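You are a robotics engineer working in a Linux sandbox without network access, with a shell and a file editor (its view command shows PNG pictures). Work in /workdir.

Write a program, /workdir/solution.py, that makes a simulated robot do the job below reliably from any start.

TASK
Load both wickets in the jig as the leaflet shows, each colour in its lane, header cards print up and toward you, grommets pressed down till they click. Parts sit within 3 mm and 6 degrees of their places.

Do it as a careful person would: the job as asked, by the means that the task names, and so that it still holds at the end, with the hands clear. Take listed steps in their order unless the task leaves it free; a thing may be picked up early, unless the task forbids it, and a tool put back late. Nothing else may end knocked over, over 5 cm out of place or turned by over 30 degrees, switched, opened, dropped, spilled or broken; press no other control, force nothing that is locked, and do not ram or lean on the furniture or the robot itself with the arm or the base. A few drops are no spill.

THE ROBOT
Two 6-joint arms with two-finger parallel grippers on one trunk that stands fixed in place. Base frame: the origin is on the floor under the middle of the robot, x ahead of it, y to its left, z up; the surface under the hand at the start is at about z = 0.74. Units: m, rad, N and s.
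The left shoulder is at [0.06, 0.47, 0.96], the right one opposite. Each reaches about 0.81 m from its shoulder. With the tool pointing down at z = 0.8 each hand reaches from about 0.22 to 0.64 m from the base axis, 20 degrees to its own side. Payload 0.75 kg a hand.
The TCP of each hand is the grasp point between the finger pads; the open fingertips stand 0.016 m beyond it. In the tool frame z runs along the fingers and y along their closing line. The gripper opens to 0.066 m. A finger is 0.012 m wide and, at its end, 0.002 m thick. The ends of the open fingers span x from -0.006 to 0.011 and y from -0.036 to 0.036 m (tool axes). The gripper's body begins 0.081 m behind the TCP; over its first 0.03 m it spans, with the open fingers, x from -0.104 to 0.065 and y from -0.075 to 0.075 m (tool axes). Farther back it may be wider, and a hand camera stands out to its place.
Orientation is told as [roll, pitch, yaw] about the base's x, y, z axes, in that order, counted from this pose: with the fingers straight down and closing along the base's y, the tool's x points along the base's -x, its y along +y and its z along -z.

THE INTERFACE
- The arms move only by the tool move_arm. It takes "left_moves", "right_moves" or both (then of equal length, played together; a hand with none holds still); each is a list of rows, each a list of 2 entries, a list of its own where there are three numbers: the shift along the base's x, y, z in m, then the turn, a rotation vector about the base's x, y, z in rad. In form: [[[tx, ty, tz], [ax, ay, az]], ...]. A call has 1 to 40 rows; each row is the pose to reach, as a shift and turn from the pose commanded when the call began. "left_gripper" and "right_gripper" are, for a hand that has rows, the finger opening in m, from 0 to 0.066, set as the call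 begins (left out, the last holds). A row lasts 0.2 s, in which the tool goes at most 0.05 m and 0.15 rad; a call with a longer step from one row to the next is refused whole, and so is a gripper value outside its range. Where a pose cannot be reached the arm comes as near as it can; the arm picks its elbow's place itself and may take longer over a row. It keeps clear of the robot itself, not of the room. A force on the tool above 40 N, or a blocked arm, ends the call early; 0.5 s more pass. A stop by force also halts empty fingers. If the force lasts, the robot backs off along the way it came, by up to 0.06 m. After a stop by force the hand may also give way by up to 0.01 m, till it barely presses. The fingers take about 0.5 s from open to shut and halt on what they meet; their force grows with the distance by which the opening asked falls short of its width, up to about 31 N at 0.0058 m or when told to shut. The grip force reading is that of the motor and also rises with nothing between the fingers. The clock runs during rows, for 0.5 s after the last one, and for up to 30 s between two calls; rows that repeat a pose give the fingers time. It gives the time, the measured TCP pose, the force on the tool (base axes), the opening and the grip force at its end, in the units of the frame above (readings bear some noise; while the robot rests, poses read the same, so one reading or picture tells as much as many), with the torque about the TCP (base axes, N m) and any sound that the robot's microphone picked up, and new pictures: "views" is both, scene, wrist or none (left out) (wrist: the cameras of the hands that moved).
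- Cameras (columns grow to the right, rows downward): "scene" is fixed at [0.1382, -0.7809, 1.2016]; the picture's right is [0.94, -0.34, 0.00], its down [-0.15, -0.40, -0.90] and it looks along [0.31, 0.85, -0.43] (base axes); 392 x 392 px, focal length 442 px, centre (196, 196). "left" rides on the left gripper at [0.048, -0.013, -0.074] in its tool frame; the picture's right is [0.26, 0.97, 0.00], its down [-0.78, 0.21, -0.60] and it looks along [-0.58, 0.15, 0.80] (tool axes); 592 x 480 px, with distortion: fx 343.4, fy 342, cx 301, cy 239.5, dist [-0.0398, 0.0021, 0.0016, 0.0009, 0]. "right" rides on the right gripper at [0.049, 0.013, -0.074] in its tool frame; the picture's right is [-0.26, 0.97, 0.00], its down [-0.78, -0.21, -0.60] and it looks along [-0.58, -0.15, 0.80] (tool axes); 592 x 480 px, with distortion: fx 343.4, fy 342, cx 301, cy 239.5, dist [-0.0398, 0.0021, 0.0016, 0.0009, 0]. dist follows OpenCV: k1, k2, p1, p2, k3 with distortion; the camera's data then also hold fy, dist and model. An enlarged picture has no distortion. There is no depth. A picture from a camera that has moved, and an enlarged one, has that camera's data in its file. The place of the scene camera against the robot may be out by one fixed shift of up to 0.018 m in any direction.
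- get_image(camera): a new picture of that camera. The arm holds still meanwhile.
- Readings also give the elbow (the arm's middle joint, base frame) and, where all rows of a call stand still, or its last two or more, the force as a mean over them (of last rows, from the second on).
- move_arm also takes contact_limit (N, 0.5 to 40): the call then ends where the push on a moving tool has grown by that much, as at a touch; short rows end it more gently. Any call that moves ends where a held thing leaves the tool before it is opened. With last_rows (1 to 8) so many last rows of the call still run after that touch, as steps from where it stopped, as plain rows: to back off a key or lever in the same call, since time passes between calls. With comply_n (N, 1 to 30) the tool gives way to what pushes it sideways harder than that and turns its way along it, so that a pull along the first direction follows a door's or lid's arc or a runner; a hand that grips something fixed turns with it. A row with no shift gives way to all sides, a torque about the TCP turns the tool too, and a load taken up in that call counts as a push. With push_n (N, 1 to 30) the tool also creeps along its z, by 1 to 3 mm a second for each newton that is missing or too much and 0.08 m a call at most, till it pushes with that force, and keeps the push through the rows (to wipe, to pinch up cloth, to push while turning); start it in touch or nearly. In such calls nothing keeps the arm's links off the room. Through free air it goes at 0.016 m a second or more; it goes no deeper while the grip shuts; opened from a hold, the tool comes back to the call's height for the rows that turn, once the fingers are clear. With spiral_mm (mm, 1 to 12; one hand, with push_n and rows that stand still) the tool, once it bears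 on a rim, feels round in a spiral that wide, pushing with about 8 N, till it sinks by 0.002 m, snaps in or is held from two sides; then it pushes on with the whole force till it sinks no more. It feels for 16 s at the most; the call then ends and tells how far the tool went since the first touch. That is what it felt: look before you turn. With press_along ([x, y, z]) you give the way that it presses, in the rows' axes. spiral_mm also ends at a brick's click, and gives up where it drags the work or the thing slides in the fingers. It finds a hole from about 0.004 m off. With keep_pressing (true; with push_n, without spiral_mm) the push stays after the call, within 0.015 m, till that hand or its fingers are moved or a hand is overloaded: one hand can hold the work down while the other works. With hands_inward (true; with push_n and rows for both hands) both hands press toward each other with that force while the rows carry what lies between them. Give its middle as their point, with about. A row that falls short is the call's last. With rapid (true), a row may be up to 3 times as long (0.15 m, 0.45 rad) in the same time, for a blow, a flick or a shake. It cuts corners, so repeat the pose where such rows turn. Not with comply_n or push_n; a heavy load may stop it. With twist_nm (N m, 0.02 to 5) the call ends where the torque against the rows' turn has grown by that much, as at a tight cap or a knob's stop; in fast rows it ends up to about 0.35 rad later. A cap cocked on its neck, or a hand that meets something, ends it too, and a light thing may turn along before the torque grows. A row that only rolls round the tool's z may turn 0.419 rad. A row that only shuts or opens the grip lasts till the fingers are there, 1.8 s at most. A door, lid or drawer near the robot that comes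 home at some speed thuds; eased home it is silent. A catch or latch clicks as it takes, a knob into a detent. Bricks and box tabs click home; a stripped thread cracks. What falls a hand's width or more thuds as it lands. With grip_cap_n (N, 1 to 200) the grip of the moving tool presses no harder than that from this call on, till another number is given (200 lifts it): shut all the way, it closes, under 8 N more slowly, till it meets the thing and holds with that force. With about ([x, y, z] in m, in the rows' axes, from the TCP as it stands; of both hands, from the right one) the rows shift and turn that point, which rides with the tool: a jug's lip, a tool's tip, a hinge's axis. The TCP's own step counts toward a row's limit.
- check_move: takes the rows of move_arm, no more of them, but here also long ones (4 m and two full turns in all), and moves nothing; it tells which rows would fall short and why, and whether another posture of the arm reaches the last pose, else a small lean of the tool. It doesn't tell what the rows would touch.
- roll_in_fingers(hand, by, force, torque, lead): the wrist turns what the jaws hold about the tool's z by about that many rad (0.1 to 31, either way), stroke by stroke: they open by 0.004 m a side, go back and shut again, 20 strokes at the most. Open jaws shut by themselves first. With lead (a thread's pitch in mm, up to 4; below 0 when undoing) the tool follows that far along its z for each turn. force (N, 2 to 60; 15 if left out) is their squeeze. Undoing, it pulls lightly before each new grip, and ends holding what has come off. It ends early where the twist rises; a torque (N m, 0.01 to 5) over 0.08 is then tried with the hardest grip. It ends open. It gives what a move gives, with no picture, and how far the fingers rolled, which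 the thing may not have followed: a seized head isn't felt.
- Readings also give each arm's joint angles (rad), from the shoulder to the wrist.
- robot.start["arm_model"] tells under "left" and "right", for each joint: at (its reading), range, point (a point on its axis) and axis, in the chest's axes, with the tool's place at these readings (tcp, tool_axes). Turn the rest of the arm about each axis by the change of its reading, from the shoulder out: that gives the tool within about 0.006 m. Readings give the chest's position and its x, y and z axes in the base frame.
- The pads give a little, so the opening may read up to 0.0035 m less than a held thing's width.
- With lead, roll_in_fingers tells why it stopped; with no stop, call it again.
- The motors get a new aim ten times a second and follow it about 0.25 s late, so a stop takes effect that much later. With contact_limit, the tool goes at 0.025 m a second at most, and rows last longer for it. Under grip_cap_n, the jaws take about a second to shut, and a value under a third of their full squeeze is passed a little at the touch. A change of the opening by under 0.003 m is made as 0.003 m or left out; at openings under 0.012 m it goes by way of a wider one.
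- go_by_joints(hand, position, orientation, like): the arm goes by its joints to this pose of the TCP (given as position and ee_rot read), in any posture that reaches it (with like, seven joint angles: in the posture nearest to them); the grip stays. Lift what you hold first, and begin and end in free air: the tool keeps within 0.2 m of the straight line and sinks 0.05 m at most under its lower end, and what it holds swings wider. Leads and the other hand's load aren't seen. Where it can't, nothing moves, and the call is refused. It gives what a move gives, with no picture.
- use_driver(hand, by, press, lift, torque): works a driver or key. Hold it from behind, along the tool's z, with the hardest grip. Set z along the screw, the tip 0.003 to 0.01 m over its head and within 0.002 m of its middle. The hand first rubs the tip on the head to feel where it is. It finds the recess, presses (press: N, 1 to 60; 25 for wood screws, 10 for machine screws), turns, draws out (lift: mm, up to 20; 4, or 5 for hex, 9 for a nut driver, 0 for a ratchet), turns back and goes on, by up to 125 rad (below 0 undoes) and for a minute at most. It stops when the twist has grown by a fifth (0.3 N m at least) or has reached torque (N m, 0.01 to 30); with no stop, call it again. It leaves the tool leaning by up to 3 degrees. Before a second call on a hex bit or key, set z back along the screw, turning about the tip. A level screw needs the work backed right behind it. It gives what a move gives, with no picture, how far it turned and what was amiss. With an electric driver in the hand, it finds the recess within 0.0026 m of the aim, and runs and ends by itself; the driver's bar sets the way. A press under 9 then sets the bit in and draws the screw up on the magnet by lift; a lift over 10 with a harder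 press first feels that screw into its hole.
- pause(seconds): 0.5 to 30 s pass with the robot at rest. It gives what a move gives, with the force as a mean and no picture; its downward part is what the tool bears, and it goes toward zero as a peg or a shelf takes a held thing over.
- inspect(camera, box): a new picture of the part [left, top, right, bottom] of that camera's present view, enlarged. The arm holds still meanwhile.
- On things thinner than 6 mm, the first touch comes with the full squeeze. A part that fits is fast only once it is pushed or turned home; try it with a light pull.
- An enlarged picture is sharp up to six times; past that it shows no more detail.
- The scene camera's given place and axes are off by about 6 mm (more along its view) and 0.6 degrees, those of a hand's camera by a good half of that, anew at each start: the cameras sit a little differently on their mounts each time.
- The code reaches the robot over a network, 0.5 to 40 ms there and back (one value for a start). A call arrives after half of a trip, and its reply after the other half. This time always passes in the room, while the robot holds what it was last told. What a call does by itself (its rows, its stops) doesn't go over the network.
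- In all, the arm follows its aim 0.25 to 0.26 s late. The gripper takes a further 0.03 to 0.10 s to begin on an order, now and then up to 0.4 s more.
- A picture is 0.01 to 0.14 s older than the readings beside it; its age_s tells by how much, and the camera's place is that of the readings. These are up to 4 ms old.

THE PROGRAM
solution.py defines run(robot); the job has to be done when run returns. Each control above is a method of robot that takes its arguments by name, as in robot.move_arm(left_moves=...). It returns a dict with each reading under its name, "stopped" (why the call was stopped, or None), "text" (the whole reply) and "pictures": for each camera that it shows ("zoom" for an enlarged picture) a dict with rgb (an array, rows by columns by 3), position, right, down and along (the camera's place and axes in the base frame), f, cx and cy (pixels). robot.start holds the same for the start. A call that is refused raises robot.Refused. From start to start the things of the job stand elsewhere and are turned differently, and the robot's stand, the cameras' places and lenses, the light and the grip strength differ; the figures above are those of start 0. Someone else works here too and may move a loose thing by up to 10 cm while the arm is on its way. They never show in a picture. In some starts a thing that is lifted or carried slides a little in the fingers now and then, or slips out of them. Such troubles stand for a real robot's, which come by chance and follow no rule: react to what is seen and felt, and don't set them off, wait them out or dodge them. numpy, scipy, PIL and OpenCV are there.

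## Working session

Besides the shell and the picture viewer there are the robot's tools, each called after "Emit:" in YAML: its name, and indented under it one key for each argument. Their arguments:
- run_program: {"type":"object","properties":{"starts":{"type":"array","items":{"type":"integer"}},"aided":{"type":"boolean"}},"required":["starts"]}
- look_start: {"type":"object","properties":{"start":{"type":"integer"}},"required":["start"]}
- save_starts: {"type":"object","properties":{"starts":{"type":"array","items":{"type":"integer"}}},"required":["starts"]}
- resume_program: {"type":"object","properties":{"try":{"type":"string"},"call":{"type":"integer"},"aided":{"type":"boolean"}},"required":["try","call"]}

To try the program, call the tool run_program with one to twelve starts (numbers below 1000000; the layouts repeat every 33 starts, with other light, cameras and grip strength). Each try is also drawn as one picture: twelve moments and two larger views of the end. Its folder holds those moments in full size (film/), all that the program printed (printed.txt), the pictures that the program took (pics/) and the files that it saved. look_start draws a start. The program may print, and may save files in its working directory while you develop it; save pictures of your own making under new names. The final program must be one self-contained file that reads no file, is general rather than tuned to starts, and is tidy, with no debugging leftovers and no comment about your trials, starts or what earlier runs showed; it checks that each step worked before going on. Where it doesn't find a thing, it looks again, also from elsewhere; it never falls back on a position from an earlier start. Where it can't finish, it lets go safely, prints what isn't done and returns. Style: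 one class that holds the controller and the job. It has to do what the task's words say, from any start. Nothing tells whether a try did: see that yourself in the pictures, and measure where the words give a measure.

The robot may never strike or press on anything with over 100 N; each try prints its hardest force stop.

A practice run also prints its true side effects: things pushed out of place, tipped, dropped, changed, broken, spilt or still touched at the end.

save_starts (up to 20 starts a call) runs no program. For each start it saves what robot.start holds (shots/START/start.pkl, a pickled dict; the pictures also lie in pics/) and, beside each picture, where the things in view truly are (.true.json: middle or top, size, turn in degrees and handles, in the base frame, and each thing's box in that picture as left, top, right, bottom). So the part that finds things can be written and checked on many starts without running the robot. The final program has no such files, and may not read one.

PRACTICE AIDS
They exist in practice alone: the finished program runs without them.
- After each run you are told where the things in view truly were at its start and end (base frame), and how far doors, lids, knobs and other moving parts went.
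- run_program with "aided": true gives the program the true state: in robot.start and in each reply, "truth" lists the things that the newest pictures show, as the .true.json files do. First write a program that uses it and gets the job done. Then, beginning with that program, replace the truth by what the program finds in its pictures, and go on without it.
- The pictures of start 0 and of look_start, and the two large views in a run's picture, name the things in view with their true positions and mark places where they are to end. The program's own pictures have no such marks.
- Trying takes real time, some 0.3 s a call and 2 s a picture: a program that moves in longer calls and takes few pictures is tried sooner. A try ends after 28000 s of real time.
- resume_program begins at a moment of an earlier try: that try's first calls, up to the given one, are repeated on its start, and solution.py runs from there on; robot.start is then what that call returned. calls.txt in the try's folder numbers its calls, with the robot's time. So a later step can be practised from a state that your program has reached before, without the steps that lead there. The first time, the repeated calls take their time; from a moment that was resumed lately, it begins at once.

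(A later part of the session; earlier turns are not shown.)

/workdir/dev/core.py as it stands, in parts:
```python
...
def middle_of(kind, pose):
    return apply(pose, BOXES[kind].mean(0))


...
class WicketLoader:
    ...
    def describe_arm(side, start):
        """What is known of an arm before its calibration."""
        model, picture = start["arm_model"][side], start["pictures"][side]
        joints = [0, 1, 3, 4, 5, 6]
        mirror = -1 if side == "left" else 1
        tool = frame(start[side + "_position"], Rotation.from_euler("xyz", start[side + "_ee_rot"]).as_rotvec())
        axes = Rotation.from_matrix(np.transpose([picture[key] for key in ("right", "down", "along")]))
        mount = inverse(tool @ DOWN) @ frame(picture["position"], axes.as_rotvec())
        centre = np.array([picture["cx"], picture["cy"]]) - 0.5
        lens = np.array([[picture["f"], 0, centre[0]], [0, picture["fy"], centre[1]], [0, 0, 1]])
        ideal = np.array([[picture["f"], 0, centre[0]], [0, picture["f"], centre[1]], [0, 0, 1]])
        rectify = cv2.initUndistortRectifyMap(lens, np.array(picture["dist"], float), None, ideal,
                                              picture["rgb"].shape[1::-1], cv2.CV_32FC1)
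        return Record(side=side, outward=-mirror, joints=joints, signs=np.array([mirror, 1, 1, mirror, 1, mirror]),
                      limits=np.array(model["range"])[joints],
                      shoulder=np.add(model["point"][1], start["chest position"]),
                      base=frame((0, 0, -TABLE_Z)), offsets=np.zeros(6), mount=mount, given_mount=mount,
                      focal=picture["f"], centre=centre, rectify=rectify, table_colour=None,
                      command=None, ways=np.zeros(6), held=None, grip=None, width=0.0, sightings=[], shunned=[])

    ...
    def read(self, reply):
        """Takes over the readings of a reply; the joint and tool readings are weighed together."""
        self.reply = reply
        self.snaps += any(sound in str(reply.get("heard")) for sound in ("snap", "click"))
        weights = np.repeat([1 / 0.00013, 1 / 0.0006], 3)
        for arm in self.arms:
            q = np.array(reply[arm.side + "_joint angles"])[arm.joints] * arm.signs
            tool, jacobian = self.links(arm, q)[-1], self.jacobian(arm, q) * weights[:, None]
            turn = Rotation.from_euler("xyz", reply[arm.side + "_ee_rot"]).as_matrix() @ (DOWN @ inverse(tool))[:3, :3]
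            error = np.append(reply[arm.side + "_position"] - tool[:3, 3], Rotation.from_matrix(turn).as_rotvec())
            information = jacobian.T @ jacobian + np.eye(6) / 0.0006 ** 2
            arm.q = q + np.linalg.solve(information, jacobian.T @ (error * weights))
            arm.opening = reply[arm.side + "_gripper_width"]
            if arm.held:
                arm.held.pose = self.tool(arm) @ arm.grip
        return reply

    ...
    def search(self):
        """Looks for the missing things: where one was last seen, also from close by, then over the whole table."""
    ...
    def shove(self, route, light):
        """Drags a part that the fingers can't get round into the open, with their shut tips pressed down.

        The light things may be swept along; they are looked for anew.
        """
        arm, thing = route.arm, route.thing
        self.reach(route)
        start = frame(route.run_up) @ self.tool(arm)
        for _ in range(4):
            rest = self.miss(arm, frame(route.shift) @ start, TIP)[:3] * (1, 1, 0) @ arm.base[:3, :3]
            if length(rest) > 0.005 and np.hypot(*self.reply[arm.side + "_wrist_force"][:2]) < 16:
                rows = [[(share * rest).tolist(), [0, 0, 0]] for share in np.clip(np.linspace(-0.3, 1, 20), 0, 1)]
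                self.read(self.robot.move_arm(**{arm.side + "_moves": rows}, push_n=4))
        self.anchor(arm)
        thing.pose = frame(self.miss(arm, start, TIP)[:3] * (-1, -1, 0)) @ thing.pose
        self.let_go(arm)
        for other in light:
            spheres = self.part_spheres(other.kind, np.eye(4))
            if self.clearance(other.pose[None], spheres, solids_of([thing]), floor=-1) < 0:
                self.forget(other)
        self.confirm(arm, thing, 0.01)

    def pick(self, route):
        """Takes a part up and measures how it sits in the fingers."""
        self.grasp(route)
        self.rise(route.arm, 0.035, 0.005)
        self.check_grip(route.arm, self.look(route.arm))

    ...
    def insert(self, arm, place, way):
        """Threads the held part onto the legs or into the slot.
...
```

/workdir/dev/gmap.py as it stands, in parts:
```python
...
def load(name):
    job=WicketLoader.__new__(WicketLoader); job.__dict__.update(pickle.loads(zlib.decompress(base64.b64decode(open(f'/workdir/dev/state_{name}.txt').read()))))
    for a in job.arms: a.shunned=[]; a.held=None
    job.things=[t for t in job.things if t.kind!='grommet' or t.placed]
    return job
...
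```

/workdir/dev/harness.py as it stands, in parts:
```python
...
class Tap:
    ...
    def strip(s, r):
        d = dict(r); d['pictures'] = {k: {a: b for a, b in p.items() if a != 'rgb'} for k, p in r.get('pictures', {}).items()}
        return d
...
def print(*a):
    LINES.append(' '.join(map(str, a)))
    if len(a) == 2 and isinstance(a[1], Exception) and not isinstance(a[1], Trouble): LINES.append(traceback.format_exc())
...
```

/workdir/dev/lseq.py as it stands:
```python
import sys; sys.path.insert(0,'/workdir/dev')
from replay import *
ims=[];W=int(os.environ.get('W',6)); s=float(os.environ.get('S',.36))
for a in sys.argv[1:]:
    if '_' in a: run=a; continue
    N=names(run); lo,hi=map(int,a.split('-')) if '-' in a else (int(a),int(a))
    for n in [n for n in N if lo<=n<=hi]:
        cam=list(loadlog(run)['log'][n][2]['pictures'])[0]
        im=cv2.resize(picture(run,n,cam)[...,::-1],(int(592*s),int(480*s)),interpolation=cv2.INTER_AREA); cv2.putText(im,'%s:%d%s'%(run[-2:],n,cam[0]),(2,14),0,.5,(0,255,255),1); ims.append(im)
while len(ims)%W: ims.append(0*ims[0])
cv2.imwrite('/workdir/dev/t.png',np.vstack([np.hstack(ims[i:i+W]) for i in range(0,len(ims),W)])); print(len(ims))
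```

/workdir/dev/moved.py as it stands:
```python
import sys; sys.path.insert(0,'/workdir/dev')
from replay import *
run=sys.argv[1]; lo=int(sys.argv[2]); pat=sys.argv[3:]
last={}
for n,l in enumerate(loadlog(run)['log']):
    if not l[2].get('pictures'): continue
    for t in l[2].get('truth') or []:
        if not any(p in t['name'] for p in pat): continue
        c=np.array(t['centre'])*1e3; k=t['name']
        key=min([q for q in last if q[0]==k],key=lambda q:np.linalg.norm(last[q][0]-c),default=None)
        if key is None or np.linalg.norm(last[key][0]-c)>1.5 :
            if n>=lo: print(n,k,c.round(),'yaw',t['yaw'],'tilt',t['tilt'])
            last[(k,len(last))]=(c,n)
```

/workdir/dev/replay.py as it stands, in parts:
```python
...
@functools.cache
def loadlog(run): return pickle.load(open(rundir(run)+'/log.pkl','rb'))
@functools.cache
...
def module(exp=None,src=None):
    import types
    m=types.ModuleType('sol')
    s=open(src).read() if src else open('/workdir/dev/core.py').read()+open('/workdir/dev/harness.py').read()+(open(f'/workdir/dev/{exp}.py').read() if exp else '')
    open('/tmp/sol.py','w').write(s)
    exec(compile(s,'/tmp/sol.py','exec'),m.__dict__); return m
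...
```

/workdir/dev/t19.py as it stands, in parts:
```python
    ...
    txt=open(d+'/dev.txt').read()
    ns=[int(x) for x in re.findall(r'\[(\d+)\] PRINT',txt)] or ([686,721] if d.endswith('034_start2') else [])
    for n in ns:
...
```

Emit:
run_program:
  starts: [67,70,73,76,79,82,85,93]
  aided: true

```text
start 67: the program ran to its end; ended at 1511 s after 1045 calls; force stops 0; side effects: none; picture: runs/057_start67/film.png
truly, at the start (base frame, m): wire wicket middle [0.534, 0.247, 0.786], turned -72.0 degrees; backing card middle [0.369, 0.451, 0.756], turned -94.0 degrees; blue bag wad middle [0.372, 0.236, 0.747], turned -87.0 degrees; blue bag wad middle [0.337, 0.36, 0.747], turned -86.0 degrees; header card middle [0.521, 0.44, 0.756], turned -94.0 degrees; wire wicket middle [0.553, -0.055, 0.786], turned -70.0 degrees; backing card middle [0.318, -0.259, 0.756], turned -117.0 degrees; pink bag wad middle [0.309, -0.048, 0.747], turned -91.0 degrees; pink bag wad middle [0.298, -0.13, 0.747], turned -90.0 degrees; header card middle [0.453, -0.328, 0.756], turned -117.0 degrees; rubber grommet middle [0.599, 0.387, 0.746], turned -29.0 degrees; rubber grommet middle [0.347, 0.516, 0.746], turned -39.0 degrees; rubber grommet middle [0.496, -0.045, 0.746], turned -155.0 degrees; wire holder middle [0.534, 0.247, 0.753], turned -72.0 degrees; card rest middle [0.416, 0.447, 0.747], turned -94.0 degrees; card rest middle [0.36, -0.28, 0.747], turned -117.0 degrees
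truly, at the end (base frame, m): wire wicket middle [0.48, 0.152, 0.786], turned -90.0 degrees; backing card middle [0.403, 0.152, 0.768], turned -90.0 degrees; blue bag wad middle [0.402, 0.152, 0.791], turned -90.0 degrees; blue bag wad middle [0.403, 0.152, 0.777], turned -90.0 degrees; header card middle [0.474, 0.151, 0.8], turned -90.0 degrees; wire wicket middle [0.48, 0.048, 0.786], turned -90.0 degrees; backing card middle [0.402, 0.048, 0.768], turned -90.0 degrees; pink bag wad middle [0.403, 0.049, 0.777], turned -90.0 degrees; pink bag wad middle [0.403, 0.048, 0.791], turned -90.0 degrees; header card middle [0.475, 0.048, 0.8], turned -90.0 degrees; rubber grommet middle [0.48, 0.064, 0.808], turned -20.0 degrees; rubber grommet middle [0.48, 0.136, 0.808], turned 177.0 degrees; rubber grommet middle [0.48, 0.032, 0.808], turned -151.0 degrees; card rest middle [0.416, 0.448, 0.747], turned -94.0 degrees; card rest middle [0.36, -0.28, 0.747], turned -117.0 degrees
real 880 s ['Trouble: dropped', 'Trouble: dropped', 'Done: both wickets are loaded.']

start 70: the program ran to its end; ended at 1411 s after 940 calls; force stops 0; side effects: none; picture: runs/057_start70/film.png
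truly, at the start (base frame, m): wire wicket middle [0.469, 0.063, 0.786], turned -101.0 degrees; backing card middle [0.348, 0.245, 0.756], turned -90.0 degrees; blue bag wad middle [0.307, 0.074, 0.747], turned -85.0 degrees; blue bag wad middle [0.342, 0.17, 0.747], turned -88.0 degrees; header card middle [0.5, 0.245, 0.756], turned -90.0 degrees; wire wicket middle [0.454, -0.239, 0.786], turned -83.0 degrees; backing card middle [0.323, -0.445, 0.756], turned -77.0 degrees; pink bag wad middle [0.309, -0.29, 0.747], turned -68.0 degrees; pink bag wad middle [0.596, -0.491, 0.747], turned 17.0 degrees; header card middle [0.471, -0.411, 0.756], turned -77.0 degrees; rubber grommet middle [0.529, 0.152, 0.746], turned -70.0 degrees; rubber grommet middle [0.517, -0.318, 0.746], turned 35.0 degrees; wire holder middle [0.469, 0.063, 0.753], turned -101.0 degrees; card rest middle [0.395, 0.245, 0.747], turned -90.0 degrees; card rest middle [0.369, -0.435, 0.747], turned -77.0 degrees; wire holder middle [0.454, -0.239, 0.753], turned -83.0 degrees
truly, at the end (base frame, m): wire wicket middle [0.48, -0.048, 0.786], turned -90.0 degrees; backing card middle [0.402, -0.047, 0.768], turned -90.0 degrees; blue bag wad middle [0.403, -0.049, 0.777], turned -90.0 degrees; blue bag wad middle [0.403, -0.048, 0.791], turned -90.0 degrees; header card middle [0.475, -0.048, 0.8], turned -90.0 degrees; wire wicket middle [0.48, -0.152, 0.786], turned -90.0 degrees; backing card middle [0.402, -0.153, 0.768], turned -89.0 degrees; pink bag wad middle [0.402, -0.153, 0.777], turned -90.0 degrees; pink bag wad middle [0.402, -0.153, 0.791], turned -89.0 degrees; header card middle [0.474, -0.153, 0.8], turned -89.0 degrees; rubber grommet middle [0.48, -0.032, 0.808],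 turned 172.0 degrees; rubber grommet middle [0.48, -0.064, 0.808], turned -130.0 degrees; rubber grommet middle [0.48, -0.136, 0.809], turned -73.0 degrees; rubber grommet middle [0.48, -0.168, 0.809], turned 73.0 degrees; card rest middle [0.369, -0.435, 0.747], turned -77.0 degrees; folded teal t-shirt middle [0.347, 0.76, 0.771], turned -89.0 degrees
real 803 s ['Trouble: dropped', 'Trouble: dropped', "Trouble: the grommet isn't where it was", 'Done: both wickets are loaded.']

start 73: the program ran to its end; ended at 1426 s after 971 calls; force stops 0; side effects: none; picture: runs/057_start73/film.png
truly, at the start (base frame, m): wire wicket middle [0.608, 0.183, 0.786], turned -80.0 degrees; backing card middle [0.346, 0.412, 0.756], turned -92.0 degrees; blue bag wad middle [0.42, 0.208, 0.747], turned -96.0 degrees; blue bag wad middle [0.421, 0.305, 0.747], turned -96.0 degrees; header card middle [0.497, 0.406, 0.756], turned -92.0 degrees; wire wicket middle [0.591, -0.099, 0.786], turned -79.0 degrees; backing card middle [0.376, -0.288, 0.756], turned -91.0 degrees; pink bag wad middle [0.414, -0.118, 0.747], turned -92.0 degrees; pink bag wad middle [0.449, -0.204, 0.747], turned -87.0 degrees; header card middle [0.528, -0.29, 0.756], turned -91.0 degrees; rubber grommet middle [0.603, 0.344, 0.746], turned -45.0 degrees; rubber grommet middle [0.395, 0.497, 0.746], turned 43.0 degrees; rubber grommet middle [0.592, -0.165, 0.746], turned 20.0 degrees; card rest middle [0.423, -0.289, 0.747], turned -91.0 degrees; wire holder middle [0.608, 0.183, 0.753], turned -80.0 degrees; card rest middle [0.393, 0.41, 0.747], turned -92.0 degrees
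truly, at the end (base frame, m): wire wicket middle [0.53, 0.102, 0.786], turned -89.0 degrees; backing card middle [0.452, 0.102, 0.768], turned -90.0 degrees; blue bag wad middle [0.452, 0.102, 0.777], turned -90.0 degrees; blue bag wad middle [0.452, 0.102, 0.791], turned -90.0 degrees; header card middle [0.524, 0.102, 0.8], turned -90.0 degrees; wire wicket middle [0.53, -0.002, 0.786], turned -90.0 degrees; pink bag wad middle [0.453, -0.001, 0.777], turned -90.0 degrees; pink bag wad middle [0.452, -0.002, 0.791], turned -90.0 degrees; header card middle [0.524, -0.002, 0.8], turned -90.0 degrees; rubber grommet middle [0.53, 0.086, 0.809], turned -103.0 degrees; rubber grommet middle [0.529, 0.118, 0.809], turned -74.0 degrees; rubber grommet middle [0.53, 0.014, 0.808], turned 45.0 degrees; rubber grommet middle [0.53, -0.018, 0.808], turned 136.0 degrees; card rest middle [0.393, 0.41, 0.747], turned -92.0 degrees; card rest middle [0.423, -0.289, 0.747], turned -91.0 degrees
real 839 s ['Trouble: dropped', 'Trouble: dropped', 'Done: both wickets are loaded.']

start 76: the program ran to its end; ended at 1454 s after 967 calls; force stops 0; side effects: none; picture: runs/057_start76/film.png
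truly, at the start (base frame, m): wire wicket middle [0.539, 0.253, 0.786], turned -59.0 degrees; backing card middle [0.406, 0.412, 0.756], turned -89.0 degrees; blue bag wad middle [0.345, 0.206, 0.747], turned -104.0 degrees; blue bag wad middle [0.362, 0.309, 0.747], turned -93.0 degrees; header card middle [0.558, 0.414, 0.756], turned -89.0 degrees; wire wicket middle [0.578, -0.119, 0.786], turned -98.0 degrees; backing card middle [0.388, -0.341, 0.756], turned -86.0 degrees; pink bag wad middle [0.358, -0.13, 0.747], turned -89.0 degrees; pink bag wad middle [0.401, -0.215, 0.747], turned -87.0 degrees; header card middle [0.539, -0.33, 0.756], turned -86.0 degrees; rubber grommet middle [0.506, 0.33, 0.746], turned -46.0 degrees; rubber grommet middle [0.632, -0.301, 0.746], turned 47.0 degrees; card rest middle [0.435, -0.337, 0.747], turned -86.0 degrees; wire holder middle [0.578, -0.119, 0.753], turned -98.0 degrees; wire holder middle [0.539, 0.253, 0.753], turned -59.0 degrees; card rest middle [0.453, 0.413, 0.747], turned -89.0 degrees
truly, at the end (base frame, m): wire wicket middle [0.529, 0.102, 0.786], turned -90.0 degrees; backing card middle [0.452, 0.103, 0.768], turned -90.0 degrees; blue bag wad middle [0.452, 0.103, 0.777], turned -90.0 degrees; blue bag wad middle [0.452, 0.102, 0.791], turned -90.0 degrees; header card middle [0.524, 0.103, 0.8], turned -90.0 degrees; wire wicket middle [0.53, -0.002, 0.786], turned -89.0 degrees; backing card middle [0.453, -0.001, 0.768], turned -90.0 degrees; pink bag wad middle [0.453, -0.002, 0.777], turned -90.0 degrees; pink bag wad middle [0.454, -0.003, 0.791], turned -89.0 degrees; header card middle [0.526, -0.002, 0.8], turned -89.0 degrees; rubber grommet middle [0.529, 0.086, 0.809], turned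 -96.0 degrees; rubber grommet middle [0.529, 0.118, 0.809], turned -94.0 degrees; rubber grommet middle [0.53, 0.014, 0.808], turned -80.0 degrees; rubber grommet middle [0.53, -0.018, 0.808], turned 131.0 degrees; card rest middle [0.453, 0.413, 0.747], turned -89.0 degrees; card rest middle [0.435, -0.337, 0.747], turned -86.0 degrees
real 858 s ["Trouble: the blue isn't where it was", 'Trouble: dropped', 'Trouble: dropped', 'Done: both wickets are loaded.']

start 79: the program ran to its end; ended at 1585 s after 1075 calls; force stops 0; side effects: none; picture: runs/057_start79/film.png
truly, at the start (base frame, m): wire wicket middle [0.515, 0.308, 0.786], turned -118.0 degrees; backing card middle [0.342, 0.484, 0.756], turned -93.0 degrees; blue bag wad middle [0.329, 0.304, 0.747], turned -92.0 degrees; blue bag wad middle [0.341, 0.4, 0.747], turned -91.0 degrees; header card middle [0.494, 0.475, 0.756], turned -93.0 degrees; wire wicket middle [0.557, 0.067, 0.786], turned -71.0 degrees; backing card middle [0.348, -0.195, 0.756], turned -90.0 degrees; pink bag wad middle [0.38, -0.017, 0.747], turned 84.0 degrees; pink bag wad middle [0.368, -0.112, 0.747], turned -93.0 degrees; header card middle [0.5, -0.195, 0.756], turned -90.0 degrees; rubber grommet middle [0.344, 0.557, 0.746], turned 165.0 degrees; rubber grommet middle [0.349, -0.27, 0.746], turned 139.0 degrees; rubber grommet middle [0.489, -0.083, 0.746], turned 141.0 degrees; card rest middle [0.395, -0.195, 0.747], turned -90.0 degrees; wire holder middle [0.515, 0.308, 0.753], turned -118.0 degrees; wire holder middle [0.557, 0.067, 0.753], turned -71.0 degrees
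truly, at the end (base frame, m): wire wicket middle [0.48, 0.202, 0.786], turned -90.0 degrees; backing card middle [0.402, 0.203, 0.768], turned -90.0 degrees; blue bag wad middle [0.402, 0.202, 0.777], turned -90.0 degrees; blue bag wad middle [0.403, 0.202, 0.791], turned -90.0 degrees; header card middle [0.475, 0.202, 0.8], turned -90.0 degrees; wire wicket middle [0.48, 0.098, 0.786], turned -90.0 degrees; backing card middle [0.403, 0.098, 0.768], turned -90.0 degrees; pink bag wad middle [0.402, 0.098, 0.777], turned -90.0 degrees; pink bag wad middle [0.402, 0.098, 0.791], turned -90.0 degrees; header card middle [0.474, 0.098, 0.8], turned -90.0 degrees; rubber grommet middle [0.48, 0.186, 0.808], turned -40.0 degrees; rubber grommet middle [0.48, 0.218, 0.808], turned 86.0 degrees; rubber grommet middle [0.48, 0.082, 0.809], turned 106.0 degrees; rubber grommet middle [0.48, 0.114, 0.809], turned -174.0 degrees; card rest middle [0.389, 0.482, 0.747], turned -93.0 degrees; wire holder middle [0.513, 0.31, 0.753], turned -118.0 degrees
real 894 s ['Trouble: dropped', 'Trouble: dropped', 'Done: both wickets are loaded.']

start 82: the program ran to its end; ended at 1425 s after 927 calls; force stops 0; side effects: none; picture: runs/057_start82/film.png
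truly, at the start (base frame, m): wire wicket middle [0.484, 0.156, 0.786], turned -61.0 degrees; backing card middle [0.524, 0.347, 0.756], turned -92.0 degrees; blue bag wad middle [0.371, 0.202, 0.747], turned -12.0 degrees; blue bag wad middle [0.549, 0.459, 0.747], turned 102.0 degrees; header card middle [0.676, 0.342, 0.756], turned -92.0 degrees; wire wicket middle [0.634, -0.117, 0.786], turned -115.0 degrees; backing card middle [0.386, -0.351, 0.756], turned -88.0 degrees; pink bag wad middle [0.35, -0.169, 0.747], turned -99.0 degrees; pink bag wad middle [0.399, -0.268, 0.747], turned -92.0 degrees; header card middle [0.538, -0.346, 0.756], turned -88.0 degrees; rubber grommet middle [0.626, -0.022, 0.746], turned 160.0 degrees; rubber grommet middle [0.645, 0.118, 0.746], turned -171.0 degrees; rubber grommet middle [0.6, -0.295, 0.746], turned -13.0 degrees; rubber grommet middle [0.431, -0.435, 0.746], turned -143.0 degrees; card rest middle [0.433, -0.349, 0.747], turned -88.0 degrees; wire holder middle [0.484, 0.156, 0.753], turned -61.0 degrees
truly, at the end (base frame, m): wire wicket middle [0.53, 0.052, 0.786], turned -90.0 degrees; blue bag wad middle [0.453, 0.052, 0.777], turned -90.0 degrees; blue bag wad middle [0.453, 0.052, 0.791], turned -90.0 degrees; header card middle [0.525, 0.052, 0.8], turned -90.0 degrees; backing card middle [0.452, -0.052, 0.768], turned -90.0 degrees; pink bag wad middle [0.453, -0.052, 0.777], turned -90.0 degrees; pink bag wad middle [0.452, -0.052, 0.791], turned -90.0 degrees; header card middle [0.524, -0.053, 0.8], turned -90.0 degrees; rubber grommet middle [0.53, 0.068, 0.808], turned -41.0 degrees; rubber grommet middle [0.53, 0.036, 0.808], turned 144.0 degrees; card rest middle [0.433, -0.349,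 0.747], turned -88.0 degrees; folded teal t-shirt middle [0.397, 0.86, 0.771], turned -89.0 degrees; folded teal t-shirt middle [0.4, 0.864, 0.75], turned -91.0 degrees; card rest middle [0.571, 0.346, 0.747], turned -92.0 degrees
real 837 s ['Trouble: dropped', 'Trouble: dropped', 'Done: both wickets are loaded.']

start 85: the program ran to its end; ended at 1998 s after 1231 calls; force stops 0; side effects: none; picture: runs/057_start85/film.png
truly, at the start (base frame, m): wire wicket middle [0.484, 0.151, 0.786], turned -110.0 degrees; backing card middle [0.314, 0.282, 0.756], turned -89.0 degrees; blue bag wad middle [0.337, 0.119, 0.747], turned 95.0 degrees; blue bag wad middle [0.338, 0.203, 0.747], turned -91.0 degrees; header card middle [0.466, 0.285, 0.756], turned -89.0 degrees; wire wicket middle [0.548, -0.257, 0.786], turned -93.0 degrees; backing card middle [0.408, -0.386, 0.756], turned -93.0 degrees; pink bag wad middle [0.36, -0.184, 0.747], turned -88.0 degrees; pink bag wad middle [0.32, -0.289, 0.747], turned -98.0 degrees; header card middle [0.56, -0.393, 0.756], turned -93.0 degrees; rubber grommet middle [0.324, 0.346, 0.746], turned -85.0 degrees; rubber grommet middle [0.426, -0.464, 0.746], turned 112.0 degrees; rubber grommet middle [0.593, -0.015, 0.746], turned 170.0 degrees; card rest middle [0.455, -0.388, 0.747], turned -93.0 degrees; wire holder middle [0.484, 0.151, 0.753], turned -110.0 degrees; wire holder middle [0.548, -0.257, 0.753], turned -93.0 degrees
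truly, at the end (base frame, m): wire wicket middle [0.48, 0.002, 0.786], turned -90.0 degrees; backing card middle [0.402, 0.002, 0.768], turned -90.0 degrees; blue bag wad middle [0.402, 0.002, 0.791], turned -90.0 degrees; blue bag wad middle [0.402, 0.002, 0.777], turned -90.0 degrees; header card middle [0.474, 0.002, 0.8], turned -90.0 degrees; wire wicket middle [0.48, -0.102, 0.786], turned -90.0 degrees; backing card middle [0.402, -0.103, 0.768], turned -90.0 degrees; pink bag wad middle [0.402, -0.103, 0.791], turned -90.0 degrees; pink bag wad middle [0.402, -0.103, 0.777], turned -90.0 degrees; header card middle [0.474, -0.103, 0.8], turned -90.0 degrees; rubber grommet middle [0.48, 0.018, 0.809], turned -55.0 degrees; rubber grommet middle [0.48, -0.014, 0.809], turned 178.0 degrees; rubber grommet middle [0.48, -0.086, 0.809], turned 174.0 degrees; rubber grommet middle [0.482, -0.056, 0.773], turned -90.0 degrees; wire holder middle [0.547, -0.257, 0.753], turned -93.0 degrees; wire holder middle [0.481, 0.153, 0.753], turned -110.0 degrees
real 1193 s ['Trouble: dropped', "Trouble: the grommet isn't where it was", 'Trouble: no grommet was found', 'Trouble: no grommet was found', 'Trouble: no grommet was found', 'Trouble: no grommet was found', 'Trouble: no grommet was found', 'Trouble: no grommet was found']

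start 93: the program ran to its end; ended at 2266 s after 1249 calls; force stops 0; side effects: none; picture: runs/057_start93/film.png
truly, at the start (base frame, m): wire wicket middle [0.534, 0.319, 0.786], turned -58.0 degrees; backing card middle [0.303, 0.454, 0.756], turned -95.0 degrees; blue bag wad middle [0.305, 0.269, 0.747], turned -88.0 degrees; blue bag wad middle [0.343, 0.357, 0.747], turned -86.0 degrees; header card middle [0.454, 0.441, 0.756], turned -95.0 degrees; wire wicket middle [0.495, -0.085, 0.786], turned -86.0 degrees; backing card middle [0.367, -0.259, 0.756], turned -94.0 degrees; pink bag wad middle [0.33, -0.065, 0.747], turned -79.0 degrees; pink bag wad middle [0.347, -0.169, 0.747], turned -92.0 degrees; header card middle [0.519, -0.268, 0.756], turned -94.0 degrees; rubber grommet middle [0.551, 0.104, 0.746], turned 166.0 degrees; rubber grommet middle [0.626, -0.17, 0.746], turned 172.0 degrees; rubber grommet middle [0.351, -0.328, 0.746], turned 35.0 degrees; wire holder middle [0.495, -0.085, 0.753], turned -86.0 degrees; card rest middle [0.414, -0.262, 0.747], turned -94.0 degrees; wire holder middle [0.534, 0.319, 0.753], turned -58.0 degrees
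truly, at the end (base frame, m): wire wicket middle [0.48, 0.152, 0.786], turned -90.0 degrees; backing card middle [0.403, 0.152, 0.768], turned -90.0 degrees; blue bag wad middle [0.403, 0.152, 0.777], turned -90.0 degrees; blue bag wad middle [0.402, 0.152, 0.791], turned -90.0 degrees; header card middle [0.474, 0.152, 0.8], turned -90.0 degrees; wire wicket middle [0.48, 0.048, 0.786], turned -90.0 degrees; backing card middle [0.402, 0.048, 0.768], turned -90.0 degrees; pink bag wad middle [0.402, 0.048, 0.777], turned -90.0 degrees; pink bag wad middle [0.402, 0.048, 0.791], turned -90.0 degrees; header card middle [0.474, 0.048, 0.8], turned -90.0 degrees; rubber grommet middle [0.48, 0.168, 0.809], turned 93.0 degrees; rubber grommet middle [0.48, 0.136, 0.809], turned -150.0 degrees; rubber grommet middle [0.602, 0.029, 0.747], turned -88.0 degrees; rubber grommet middle [0.48, 0.064, 0.808], turned -69.0 degrees; wire holder middle [0.494, -0.085, 0.753], turned -86.0 degrees; leaflet middle [0.706, 0.086, 0.873], turned -89.0 degrees
real 1256 s ['Trouble: dropped', 'Trouble: dropped', "Trouble: the grommet isn't where it was", "Trouble: the grommet can't be reached", "Trouble: the grommet isn't where it was", "Trouble: the grommet can't be reached", "Trouble: the grommet can't be reached", 'Trouble: no grommet was found']
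```

```bash
cd /workdir; python dev/judge.py 057
```

```text
057_start67 calls 1046 worst 1.4 [] picks 18 threads 15 snaps 4 troubles 2 []
057_start70 calls 941 worst 1.4 [] picks 18 threads 14 snaps 4 troubles 3 []
057_start73 calls 972 worst 1.4 [] picks 16 threads 15 snaps 4 troubles 2 []
057_start76 calls 968 worst 1.4 ['grommet[ 0. -0.  0.] y0 t180'] picks 18 threads 14 snaps 4 troubles 3 []
057_start79 calls 1076 worst 1.4 ['grommet[0. 0. 1.] y0 t180'] picks 20 threads 15 snaps 4 troubles 2 []
057_start82 calls 928 worst 1.4 [] picks 17 threads 15 snaps 4 troubles 2 []
057_start85 calls 1232 worst 1.4 ['NO grommet'] picks 17 threads 15 snaps 3 troubles 14 []
057_start93 calls 1250 worst 1.0 ['NO grommet'] picks 18 threads 14 snaps 3 troubles 15 []
```

```bash
cd /workdir && grep -A22 "DROP" runs/057_start85/dev.txt | tail -24 | cut -c1-130; echo; grep -A60 "DROP" runs/057_start93/dev.txt | grep -v best_fit | tail -28 | cut -c1-130
```

```text
  [624] DROP grommet [-22. 151. 133.]
  [625] TEXT ['heard: thud']
Trouble: dropped
  [636] best_fit grommet 5s #185 0.41 0.57 0.64 0.78 -> 0.64
  [642] best_fit grommet 2s #189 0.34 0.43 0.61 -> 0.61
  [648] best_fit grommet 3s #192 0.18 0.46 0.71 -> 0.71
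  [654] best_fit grommet 3s #195 0.30 0.42 0.64 -> 0.64
  [660] best_fit grommet 5s #198 0.19 0.53 0.56 0.48 -> 0.53
  [666] best_fit grommet 2s #202 0.36 0.51 0.66 -> 0.66
  [666] FOUND grommet [ -6. 160.   6.] y117 t87 true[-1.  0.  1.] y121 t90
[666] PICK AGAIN grommet
  [683] put_down (-194.2 210.8 7.5|-24.0 90.2 22.9)
[694] PICK grom l c6.8 y180 l-40 at(0,0,6)
  [730] thread x18 (-0.6 1.2 -7.0)
  [756] seated [ 0.4 -0.1  0.4] s0.82 true[-0.  0. -0.] y36 t0 snap
[756] PICK grom l c1.7 y15 l20 at(0,0,6)
  [797] thread x20 (-2.6 1.0 -7.5)
  [830] seated [ 0.2 -0.1  0.4] s0.92 true[-0.  0.  1.] y268 t0 snap
[830] PICK grom r c5.4 y60 l40 at(0,0,6)
  [877] thread x26 (0.7 1.6 -0.9)
  [903] thread x19 (-1.7 -0.8 -7.8)
  [940] seated [-3.2 -1.9 -3.5] s0.41 true[  5.  32. -32.] y0 t91 
[940] PICK AGAIN grommet

  [650] DROP grommet [ 37. 126. 136.]
  [651] TEXT ['heard: thud']
Trouble: dropped
  [668] FOUND grommet [ 37. 127.   6.] y99 t0 true[-0.  0. -0.] y146 t0
[668] PICK grom l c0.5 y-150 l10 at(0,0,7)
  [698] thread x14 (-1.5 1.3 -7.9)
  [727] seated [ 0.6 -0.2  0.1] s0.87 true[-1.  0.  1.] y183 t0 snap
[727] PICK grom l c1.6 y165 l-15 at(0,0,7)
  [762] thread x17 (-2.4 1.4 -8.9)
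  [789] seated [-0.6 -0.3  1.2] s0.84 true[ 1.  0. -0.] y-60 t1 snap
[789] PICK grom r c3.0 y30 l30 at(0,0,6)
  [806] DROP grommet [ 49. -70. 139.]
  [807] TEXT ['heard: thud']
Trouble: dropped
  [869] FOUND grommet [119. -69.   5.] y-88 t85 true[ 3. -2.  2.] y2 t90
[869] PICK AGAIN grommet
Trouble: the grommet isn't where it was
  [1025] FOUND grommet [118. -69.   0.] y-88 t87 true[ 4. -2.  7.] y2 t90
Trouble: the grommet can't be reached
  [1084] FOUND grommet [122. -69.   7.] y-89 t85 true[-0. -2.  0.] y2 t90
[1084] PICK AGAIN grommet
Trouble: the grommet isn't where it was
  [1106] FOUND grommet [118. -69.   2.] y-88 t86 true[ 4. -2.  5.] y2 t90
Trouble: the grommet can't be reached
  [1172] FOUND grommet [119. -69.  -0.] y-88 t85 true[ 3. -2.  7.] y2 t90
Trouble: the grommet can't be reached
```

```bash
cd /workdir && cat > dev/gstat.py <<'E'
import sys; sys.path.insert(0,'/workdir/dev')
from replay import *
import re
rows=[]
for d in sorted(glob.glob('/workdir/runs/0[3-9]*')):
    run=os.path.basename(d)
    if run<sys.argv[1] or not os.path.exists(d+'/log.pkl'): continue
    D=pickle.load(open(d+'/log.pkl','rb')); log=D['log']; pick=None; th=[]
    for line in open(d+'/dev.txt'):
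        if 'PICK' in line: pick=line.strip(); th=[]
        if ' thread x' in line: th.append(int(re.search(r'\[(\d+)\]',line)[1]))
        if 'seated' in line and pick and 'PICK grom' in pick and th:
            n=th[-1]+1; end=int(re.search(r'\[(\d+)\]',line)[1]); side='left' if ' l c' in pick else 'right'
            F=[f for f in D['fits'] if f['kind']=='grommet' and f['views'][-1][0]==n]
            ks=[k for k in range(n,end) if log[k][1].get(side+'_gripper')==0.0]
            if not F or not ks: continue
            k=ks[0]-1; P=lambda i:np.array(log[i][2][side+'_position'])
            p=(F[0]['pose'][:3,3]+P(k)-P(n))*1e3; legs=np.array([36,68,-36,-68]); y=legs[np.argmin(abs(legs-p[1]))]
            rows.append((np.hypot(p[0],p[1]-y),run,pick[pick.index('grom'):][5:25],len(th),k-n,(p-(0,y,62)).round(1),((P(k)-P(n))*1e3).round(1),np.round(log[k][2][side+'_wrist_force'],1),'snap' in line))
rows.sort(key=lambda r:-r[0]); print(len(rows),np.percentile([r[0] for r in rows],[50,90,97]))
for r in rows[:12]+[r for r in rows[12:] if not r[-1]]: print('%.1f'%r[0],*r[1:])
import collections
c=collections.defaultdict(list)
for r in rows: c[r[2][0],int(abs(float(re.search(r' l(-?\d+)',r[2])[1]))//15*15)].append(r[3])
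for k in sorted(c): print(k,len(c[k]),'retry share %.2f'%np.mean(np.array(c[k])>1))
E
python dev/gstat.py 030; W=4 S=.54 python dev/lseq.py 057_start85 848-945; python dev/moved.py 057_start85 840 grommet wicket | head -14
```

```text
194 [0.6978 1.2023 2.023 ]
6.7 057_start85 r c5.4 y60 l40 at(0, 2 4 [-2.3 -6.3  1.8] [  0.2  -0.9 -17. ] [-0.9 -0.4  1.4] False
4.8 057_start82 r c1.3 y60 l20 at(0, 1 5 [ 0.1  4.8 -1.2] [  0.2   6.9 -18.8] [9.7 8.5 3.5] True
3.7 035_start13 l c0.4 y-15 l5 at(0, 1 2 [ 3.1 -2.  -1.5] [  4.2  -2.5 -17.9] [-6.6  4.5  0.8] True
2.5 050_start49 r c3.3 y75 l-30 at(0 1 10 [-1.6 -1.9  0. ] [  2.9  -0.4 -18. ] [-0.6  1.5  7.8] True
2.4 035_start20 l c1.5 y-90 l20 at(0 1 4 [ 1.3 -2.   1.4] [  2.3  -2.8 -16.4] [-5.5  6.2  1.4] True
2.1 050_start49 r c3.4 y45 l30 at(0, 2 6 [-0.3 -2.1  1. ] [ -1.6  -2.8 -13.9] [3.  1.8 3.4] False
2.0 035_start19 r c5.4 y60 l40 at(0, 2 6 [-2.   0.3  2.1] [ -7.5   1.7 -13.3] [1.2 0.2 2.2] False
1.8 036_start21 l c4.4 y-0 l-0 at(0, 1 5 [-0.3  1.8  1. ] [  1.    1.3 -16.3] [-8.4  5.3  0.8] True
1.6 057_start82 r c1.8 y30 l25 at(0, 1 6 [0.4 1.6 1.7] [  2.3   3.3 -13.2] [3.4 3.4 1.9] True
1.6 035_start18 l c0.6 y-0 l-0 at(0, 1 6 [-1.3  0.8  1.3] [  1.2  -1.3 -17.7] [-5.9  4.5  1.2] True
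1.5 045_start109 l c2.0 y-135 l25 at( 1 8 [ 1.5 -0.4  1. ] [  2.6  -1.  -17.2] [ 5.5 -3.7  6.9] True
1.5 057_start79 l c6.5 y180 l-45 at( 1 3 [-1.2  0.9  1.1] [  2.   -1.2 -14.4] [-0.6  1.7  3.7] True
0.9 050_start60 r c3.6 y30 l30 at(0, 1 5 [-0.6 -0.6  0.6] [ -0.7   0.7 -17.5] [-7.1 -9.3  2.8] False
0.7 050_start60 r c3.7 y30 l-25 at(0 1 2 [-0.2 -0.7  1.4] [  0.7   1.3 -13.1] [2.4 2.4 0.9] False
0.6 051_start60 r c4.8 y-60 l30 at(0 1 17 [ 0.1 -0.6  2.7] [  1.8  -0.6 -15.4] [-1.8 -4.   6. ] False
0.1 051_start60 r c2.5 y-75 l25 at(0 1 13 [-0.1  0.1  2.1] [  0.9   0.4 -16.5] [-4.9 -6.9  8.3] False
('l', 0) 48 retry share 0.02
('l', 15) 56 retry share 0.05
('l', 30) 10 retry share 0.20
('l', 45) 2 retry share 0.00
('r', 0) 9 retry share 0.11
('r', 15) 47 retry share 0.00
('r', 30) 22 retry share 0.18
8
846 rubber grommet [594. -14. 781.] yaw 169.0 tilt 2
850 rubber grommet [486. -71. 841.] yaw -174.0 tilt 2
878 rubber grommet [481. -82. 832.] yaw -176.0 tilt 9
883 rubber grommet [485. -59. 839.] yaw -176.0 tilt 4
904 rubber grommet [479. -78. 827.] yaw -179.0 tilt 7
938 wire wicket [ 479. -103.  787.] yaw -90.0 tilt 4
938 rubber grommet [482. -56. 773.] yaw -90.0 tilt 91
1180 rubber grommet [ 426. -464.  781.] yaw 114.0 tilt 1
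1183 rubber grommet [492. -80. 840.] yaw 175.0 tilt 0
1205 rubber grommet [476. -90. 828.] yaw 174.0 tilt 0
1228 rubber grommet [480. -86. 809.] yaw 174.0 tilt 1
```

View /workdir/dev/t.png

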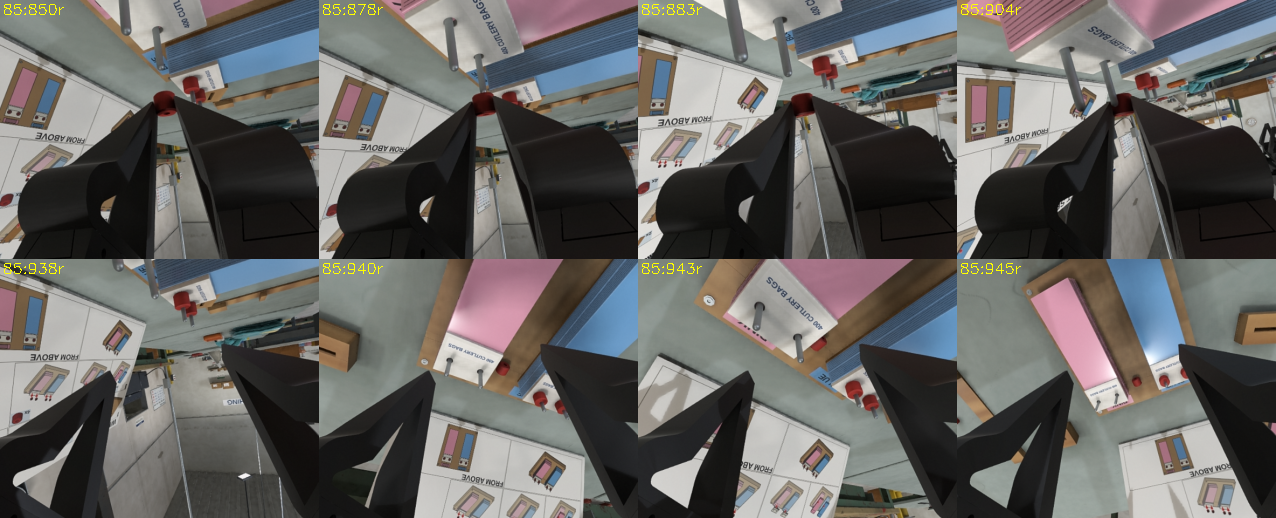

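```bash
cd /workdir && python - <<'E'
import sys; sys.path.insert(0,'/workdir/dev')
from replay import *
m=module(src='/workdir/dev/core.py')
for run,a,b,o in (('057_start85',840,905,(480,-50,740)),('050_start49',1095,1153,(530,0,740)),('035_start19',730,810,(480,-50,740))):
  D=loadlog(run); print(run); seen=set()
  for i,f in enumerate(D['fits']):
    n=f['views'][-1][0]
    if a<=n<=b and len(f['views'])<5:
        c=m.middle_of(f['kind'],f['pose'])*1e3
        T=[t for t in D['log'][n][2].get('truth') or [] if f['kind'] in t['name']]
        t=min(T,key=lambda t:np.linalg.norm(np.array(t['centre'])*1e3-o-c),default=None)
        print(n,f['kind'][:4],len(f['views']),'%.2f'%f['support'],c.round(1),'tilt',np.degrees(f['pose'][:2,2]).round(1),'true',t and (np.array(t['centre'])*1e3-o).round(0),t and t['tilt'])
E
```

```text
057_start85
846 grom 1 0.78 [112.1  33.8  41.3] tilt [0.8 1. ] true [114.  36.  41.] 2
846 grom 1 0.82 [111.9  33.9  41.3] tilt [2.7 0.1] true [114.  36.  41.] 2
850 grom 1 0.88 [  4.6 -23.4 101.4] tilt [-0.2  0.2] true [  6. -21. 101.] 2
850 grom 1 0.88 [  4.6 -23.5 101.4] tilt [0.1 0.2] true [  6. -21. 101.] 2
850 wick 3 0.93 [  0.4 -51.8  45.8] tilt [-0.2 -0.2] true [  0. -52.  46.] 0
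878 grom 1 0.59 [  0.5 -35.3  92.8] tilt [1.6 3.5] true [  1. -32.  92.] 9
878 grom 1 0.78 [ -1.5 -43.3  95.4] tilt [ 3.8 15.1] true [  1. -32.  92.] 9
878 grom 1 0.81 [ -1.7 -44.4  95.7] tilt [ 3.8 15.4] true [  1. -32.  92.] 9
878 grom 1 0.85 [ -2.  -45.4  96. ] tilt [ 3.3 15.6] true [  1. -32.  92.] 9
883 grom 1 0.80 [  1.9 -22.9  99.4] tilt [0.1 0.7] true [ 5. -9. 99.] 4
883 grom 1 0.83 [  3.1 -22.9  99.5] tilt [-3.3  1.5] true [ 5. -9. 99.] 4
883 grom 1 0.48 [  3.9 -21.4  99. ] tilt [-2.9  2.7] true [ 5. -9. 99.] 4
883 grom 1 0.82 [  3.7 -23.2  99.5] tilt [-4.5  2.4] true [ 5. -9. 99.] 4
883 wick 1 0.95 [  0.8 -52.   45.7] tilt [ 0.  -0.2] true [  0. -52.  46.] 0
904 grom 1 0.68 [ -2.4 -41.2  86.8] tilt [0.9 1.7] true [ -1. -28.  87.] 7
904 grom 1 0.88 [ -2.  -35.7  86.3] tilt [ 5.6 -1.4] true [ -1. -28.  87.] 7
904 grom 1 0.93 [ -1.7 -35.1  86.3] tilt [ 5.4 -1.3] true [ -1. -28.  87.] 7
904 grom 1 0.95 [ -1.4 -34.4  86.3] tilt [ 5.3 -1.3] true [ -1. -28.  87.] 7
050_start49
1099 grom 1 0.95 [  71.8 -296.4   41. ] tilt [-0.2 -0.1] true [  73. -296.   42.] 0
1099 grom 1 0.95 [  71.8 -296.4   41. ] tilt [-0.  -0.4] true [  73. -296.   42.] 0
1103 grom 1 0.93 [ 10.9  46.2 101.9] tilt [-0.2 -0.4] true [ 10.  46. 102.] 0
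1103 grom 1 0.93 [ 10.8  46.2 101.9] tilt [-0.1 -0.6] true [ 10.  46. 102.] 0
1103 wick 3 0.76 [-0.5 52.6 45.5] tilt [-0.6  0.6] true [-1. 52. 46.] 2
1129 grom 1 0.56 [-0.9 37.4 87.5] tilt [2.9 2.7] true [-2. 37. 88.] 16
1129 grom 1 0.87 [-3.3 35.8 89.2] tilt [11.7 10.7] true [-2. 37. 88.] 16
1129 grom 1 0.87 [-3.5 35.6 89.4] tilt [11.9 11. ] true [-2. 37. 88.] 16
1129 grom 1 0.87 [-3.4 35.7 89.3] tilt [11.9 10.9] true [-2. 37. 88.] 16
1134 grom 1 0.84 [  9.4  47.2 100.5] tilt [-0.7 -0.1] true [ 12.  49. 100.] 2
1134 grom 1 0.87 [  9.4  47.2 100.5] tilt [-0.9 -0.4] true [ 12.  49. 100.] 2
1134 grom 1 0.84 [  9.4  47.3 100.5] tilt [-0.9 -0.4] true [ 12.  49. 100.] 2
1134 grom 1 0.84 [  9.4  47.3 100.5] tilt [-0.9 -0.4] true [ 12.  49. 100.] 2
1134 wick 1 1.00 [-1.  51.8 45.4] tilt [-1.8 -0.2] true [-1. 52. 46.] 2
1152 grom 1 0.78 [ 1.3 36.7 82.9] tilt [ 0.3 -0.2] true [ 4. 39. 83.] 1
1152 grom 1 0.82 [ 1.6 36.9 82.8] tilt [ 0.3 -0.5] true [ 4. 39. 83.] 1
1152 grom 1 0.82 [ 1.7 37.  82.8] tilt [ 0.3 -0.5] true [ 4. 39. 83.] 1
1152 grom 1 0.82 [ 1.8 37.  82.7] tilt [ 0.2 -0.5] true [ 4. 39. 83.] 1
035_start19
733 grom 2 0.91 [ 0.5 35.9 67.8] tilt [-0.1  0.7] true [ 0. 36. 68.] 0
738 grom 1 0.94 [112.1  34.4   5.8] tilt [ 0. -0.] true [113.  35.   6.] 0
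740 grom 1 0.93 [111.9  34.4   5.8] tilt [ 0.  -0.1] true [113.  35.   6.] 0
749 grom 1 0.79 [112.5  33.7  40.6] tilt [0.1 0.3] true [114.  35.  41.] 0
749 grom 1 0.84 [112.   33.2  40.8] tilt [ 0.8 -0.1] true [114.  35.  41.] 0
752 grom 1 0.83 [ 11.8 -35.  101.1] tilt [-0.2 -0. ] true [ 14. -35. 101.] 1
752 grom 1 0.83 [ 11.8 -34.9 101.1] tilt [ 0.  -0.7] true [ 14. -35. 101.] 1
752 wick 3 0.81 [ -0.7 -51.9  46.1] tilt [-1.6  0.1] true [ -1. -52.  46.] 1
775 grom 1 0.63 [ -2.4 -35.5  89.8] tilt [2.4 1. ] true [  0. -36.  89.] 8
775 grom 1 0.62 [ -3.7 -35.2  90.3] tilt [3.9 0.5] true [  0. -36.  89.] 8
780 grom 1 0.65 [ 12.  -35.5 100.7] tilt [ 2.8 -0.1] true [ 15. -36. 100.] 5
780 grom 1 0.81 [ 11.2 -35.4 100.8] tilt [5.5 0.7] true [ 15. -36. 100.] 5
780 wick 1 0.71 [  1.9 -51.9  46.5] tilt [ 1.4 -0.2] true [  3. -52.  67.] 1
797 grom 1 0.52 [  5.4 -37.4  83.4] tilt [-1.   0.5] true [ 10. -38.  82.] 1
797 grom 1 0.49 [  4.8 -37.4  83.7] tilt [-2.3  1.1] true [ 10. -38.  82.] 1
```

```bash
cd /workdir && cat > dev/gstat2.py <<'E'
import sys; sys.path.insert(0,'/workdir/dev')
from replay import *
import re
rows=[]
for d in sorted(glob.glob('/workdir/runs/0[3-9]*')):
    run=os.path.basename(d)
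    if run<sys.argv[1] or not os.path.exists(d+'/log.pkl') or run.endswith('start60'): continue
    D=pickle.load(open(d+'/log.pkl','rb')); log=D['log']; pick=''; k=0
    for line in open(d+'/dev.txt'):
        if 'PICK' in line: pick=line.strip(); k=0
        if ' thread x' in line and 'PICK grom' in pick:
            n=int(re.search(r'\[(\d+)\]',line)[1])+1; k+=1
            F=[f for f in D['fits'] if f['kind']=='grommet' and f['views'][-1][0]==n]
            if not F: continue
            kin=float(line.split()[-1][:-1]); nxt=log[n+1][1]; side='left' if ' l c' in pick else 'right'
            up=nxt[side+'_moves'][-1][0][2]>0
            tilt=lambda f:np.degrees(np.arccos(abs(f['pose'][2,2])))
            rows.append((up,k,run,int(re.search(r' l(-?\d+)',pick)[1]),kin,[(round(f['support'],2),round(f['pose'][2,3]*1e3-87,1),round(tilt(f))) for f in F[:2]],tilt(F[min(1,len(F)-1)])))
for r in rows:
    if r[0] or r[-1]>7: print('STALL' if r[0] else 'in',*r[1:-1])
ok=[r for r in rows if not r[0]]
print(len(ok),'kin',np.percentile([r[4] for r in ok],[50,90,99,100]),'tilt',np.percentile([r[-1] for r in ok],[50,90,99]).round(1))
for lo in range(-50,50,10):
    s=[r[0] for r in rows if r[1]==1 and lo<=r[3]<lo+10]
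    if s: print(lo,len(s),sum(s),end=' | ')
E
python dev/gstat2.py 030 | sed 's/np.float64//g'; echo; grep -A14 "^\[940\]" runs/057_start85/dev.txt | cut -c1-120; sed -n '/def fit_resting/,/def fit_anyhow/p' dev/core.py
```

```text
STALL 1 033_start8 35 0.3 [((0.91), (-1.0), 1)]
in 1 035_start11 40 -4.2 [((0.43), (-1.7), 1), ((0.48), (-13.0), 20)]
STALL 1 035_start12 20 -8.6 [((0.91), (-7.7), 1), ((0.93), (-7.6), 1)]
in 1 035_start13 5 -8.3 [((0.57), (-8.6), 1), ((0.91), (-6.3), 8)]
STALL 1 035_start13 -30 -1.6 [((0.92), (-1.6), 2), ((0.94), (-1.6), 2)]
STALL 1 035_start19 40 -1.3 [((0.63), (-3.2), 3), ((0.62), (-2.7), 4)]
STALL 1 036_start21 0 -7.0 [((0.86), (-7.7), 3), ((0.95), (-7.6), 5)]
STALL 1 036_start23 15 -2.4 [((0.98), (-2.1), 0), ((0.98), (-2.2), 0)]
STALL 1 036_start23 15 -2.4 [((0.83), (-2.5), 1), ((0.83), (-2.5), 2)]
STALL 1 036_start25 20 -8.8 [((0.91), (-8.2), 1), ((0.91), (-8.1), 1)]
STALL 1 036_start25 10 -0.9 [((0.91), (-1.1), 1), ((0.91), (-1.1), 1)]
STALL 1 036_start31 20 -2.6 [((0.98), (-1.4), 1), ((0.98), (-1.3), 1)]
STALL 1 050_start49 30 -5.2 [((0.56), (-5.5), 4), ((0.87), (-3.6), 16)]
in 1 057_start82 20 -8.8 [((0.52), (-7.4), 1), ((0.88), (-7.2), 14)]
STALL 1 057_start85 40 -0.9 [((0.59), (-0.1), 4), ((0.78), (2.6), 16)]
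185 kin [-7.3   -6.14  -5.712 -3.6  ] tilt [1.  1.6 8.7]
-50 2 0 | -40 2 0 | -30 7 1 | -20 6 0 | -10 8 0 | 0 22 1 | 10 62 3 | 20 55 3 | 30 20 2 | 40 4 2 | 
[940] PICK AGAIN grommet
Trouble: the grommet isn't where it was
  [949] best_fit grommet 4s #254 0.26 0.63 0.66 -> 0.66
  [955] best_fit grommet 2s #257 0.32 0.61 0.61 -> 0.61
  [961] best_fit grommet 3s #260 0.24 0.51 0.53 -> 0.53
  [967] best_fit grommet 2s #263 0.26 0.56 0.62 -> 0.62
  [973] best_fit grommet 4s #266 0.30 0.60 0.70 -> 0.70
  [979] best_fit grommet 2s #269 0.23 0.59 0.57 -> 0.59
  [985] best_fit grommet 5s #272 0.55 0.60 0.46 0.00 0.65 0.71 0.59 -> 0.60
  [992] best_fit grommet 3s #279 0.44 0.32 0.29 0.00 0.43 0.43 
  [999] best_fit grommet 4s #285 0.47 0.00 0.00 0.00 0.79 0.84 0.88 
  [1005] best_fit grommet 4s #292 0.77 0.00 0.00 0.00 0.59 0.54 0.53 
  [1012] best_fit grommet 4s #299 0.00 0.50 0.38 0.00 0.49 0.45 
  [1018] best_fit grommet 4s #305 0.00 0.51 0.51 0.79 0.84 0.52 
  [1025] best_fit grommet 5s #311 0.00 0.00 0.00 0.00 0.57 0.56 0.61 
    def fit_resting(self, kind, guess, views, doubt, without=()):
        """Fits a thing that may be off its guess by doubt (m) along the table, but hardly in height or tilt."""
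        points = apply(guess, corners(BOXES[kind]))
        reach = min(length((points - points.mean(0))[:, :2]).max(), 0.12)
        turn = {"grommet": 1e-4, "wicket": 0.03}.get(kind, doubt / reach) if guess[2, 2] > 0.7 else doubt / reach
        tilt = 0.02 if kind == "wicket" else 0.005
        return self.locate(kind, guess, views, (doubt, doubt, 0.0015, tilt, tilt, turn), frame(points.mean(0)), without)

    def fit_anyhow(self, kind, guess, views, doubt, without=()):
```

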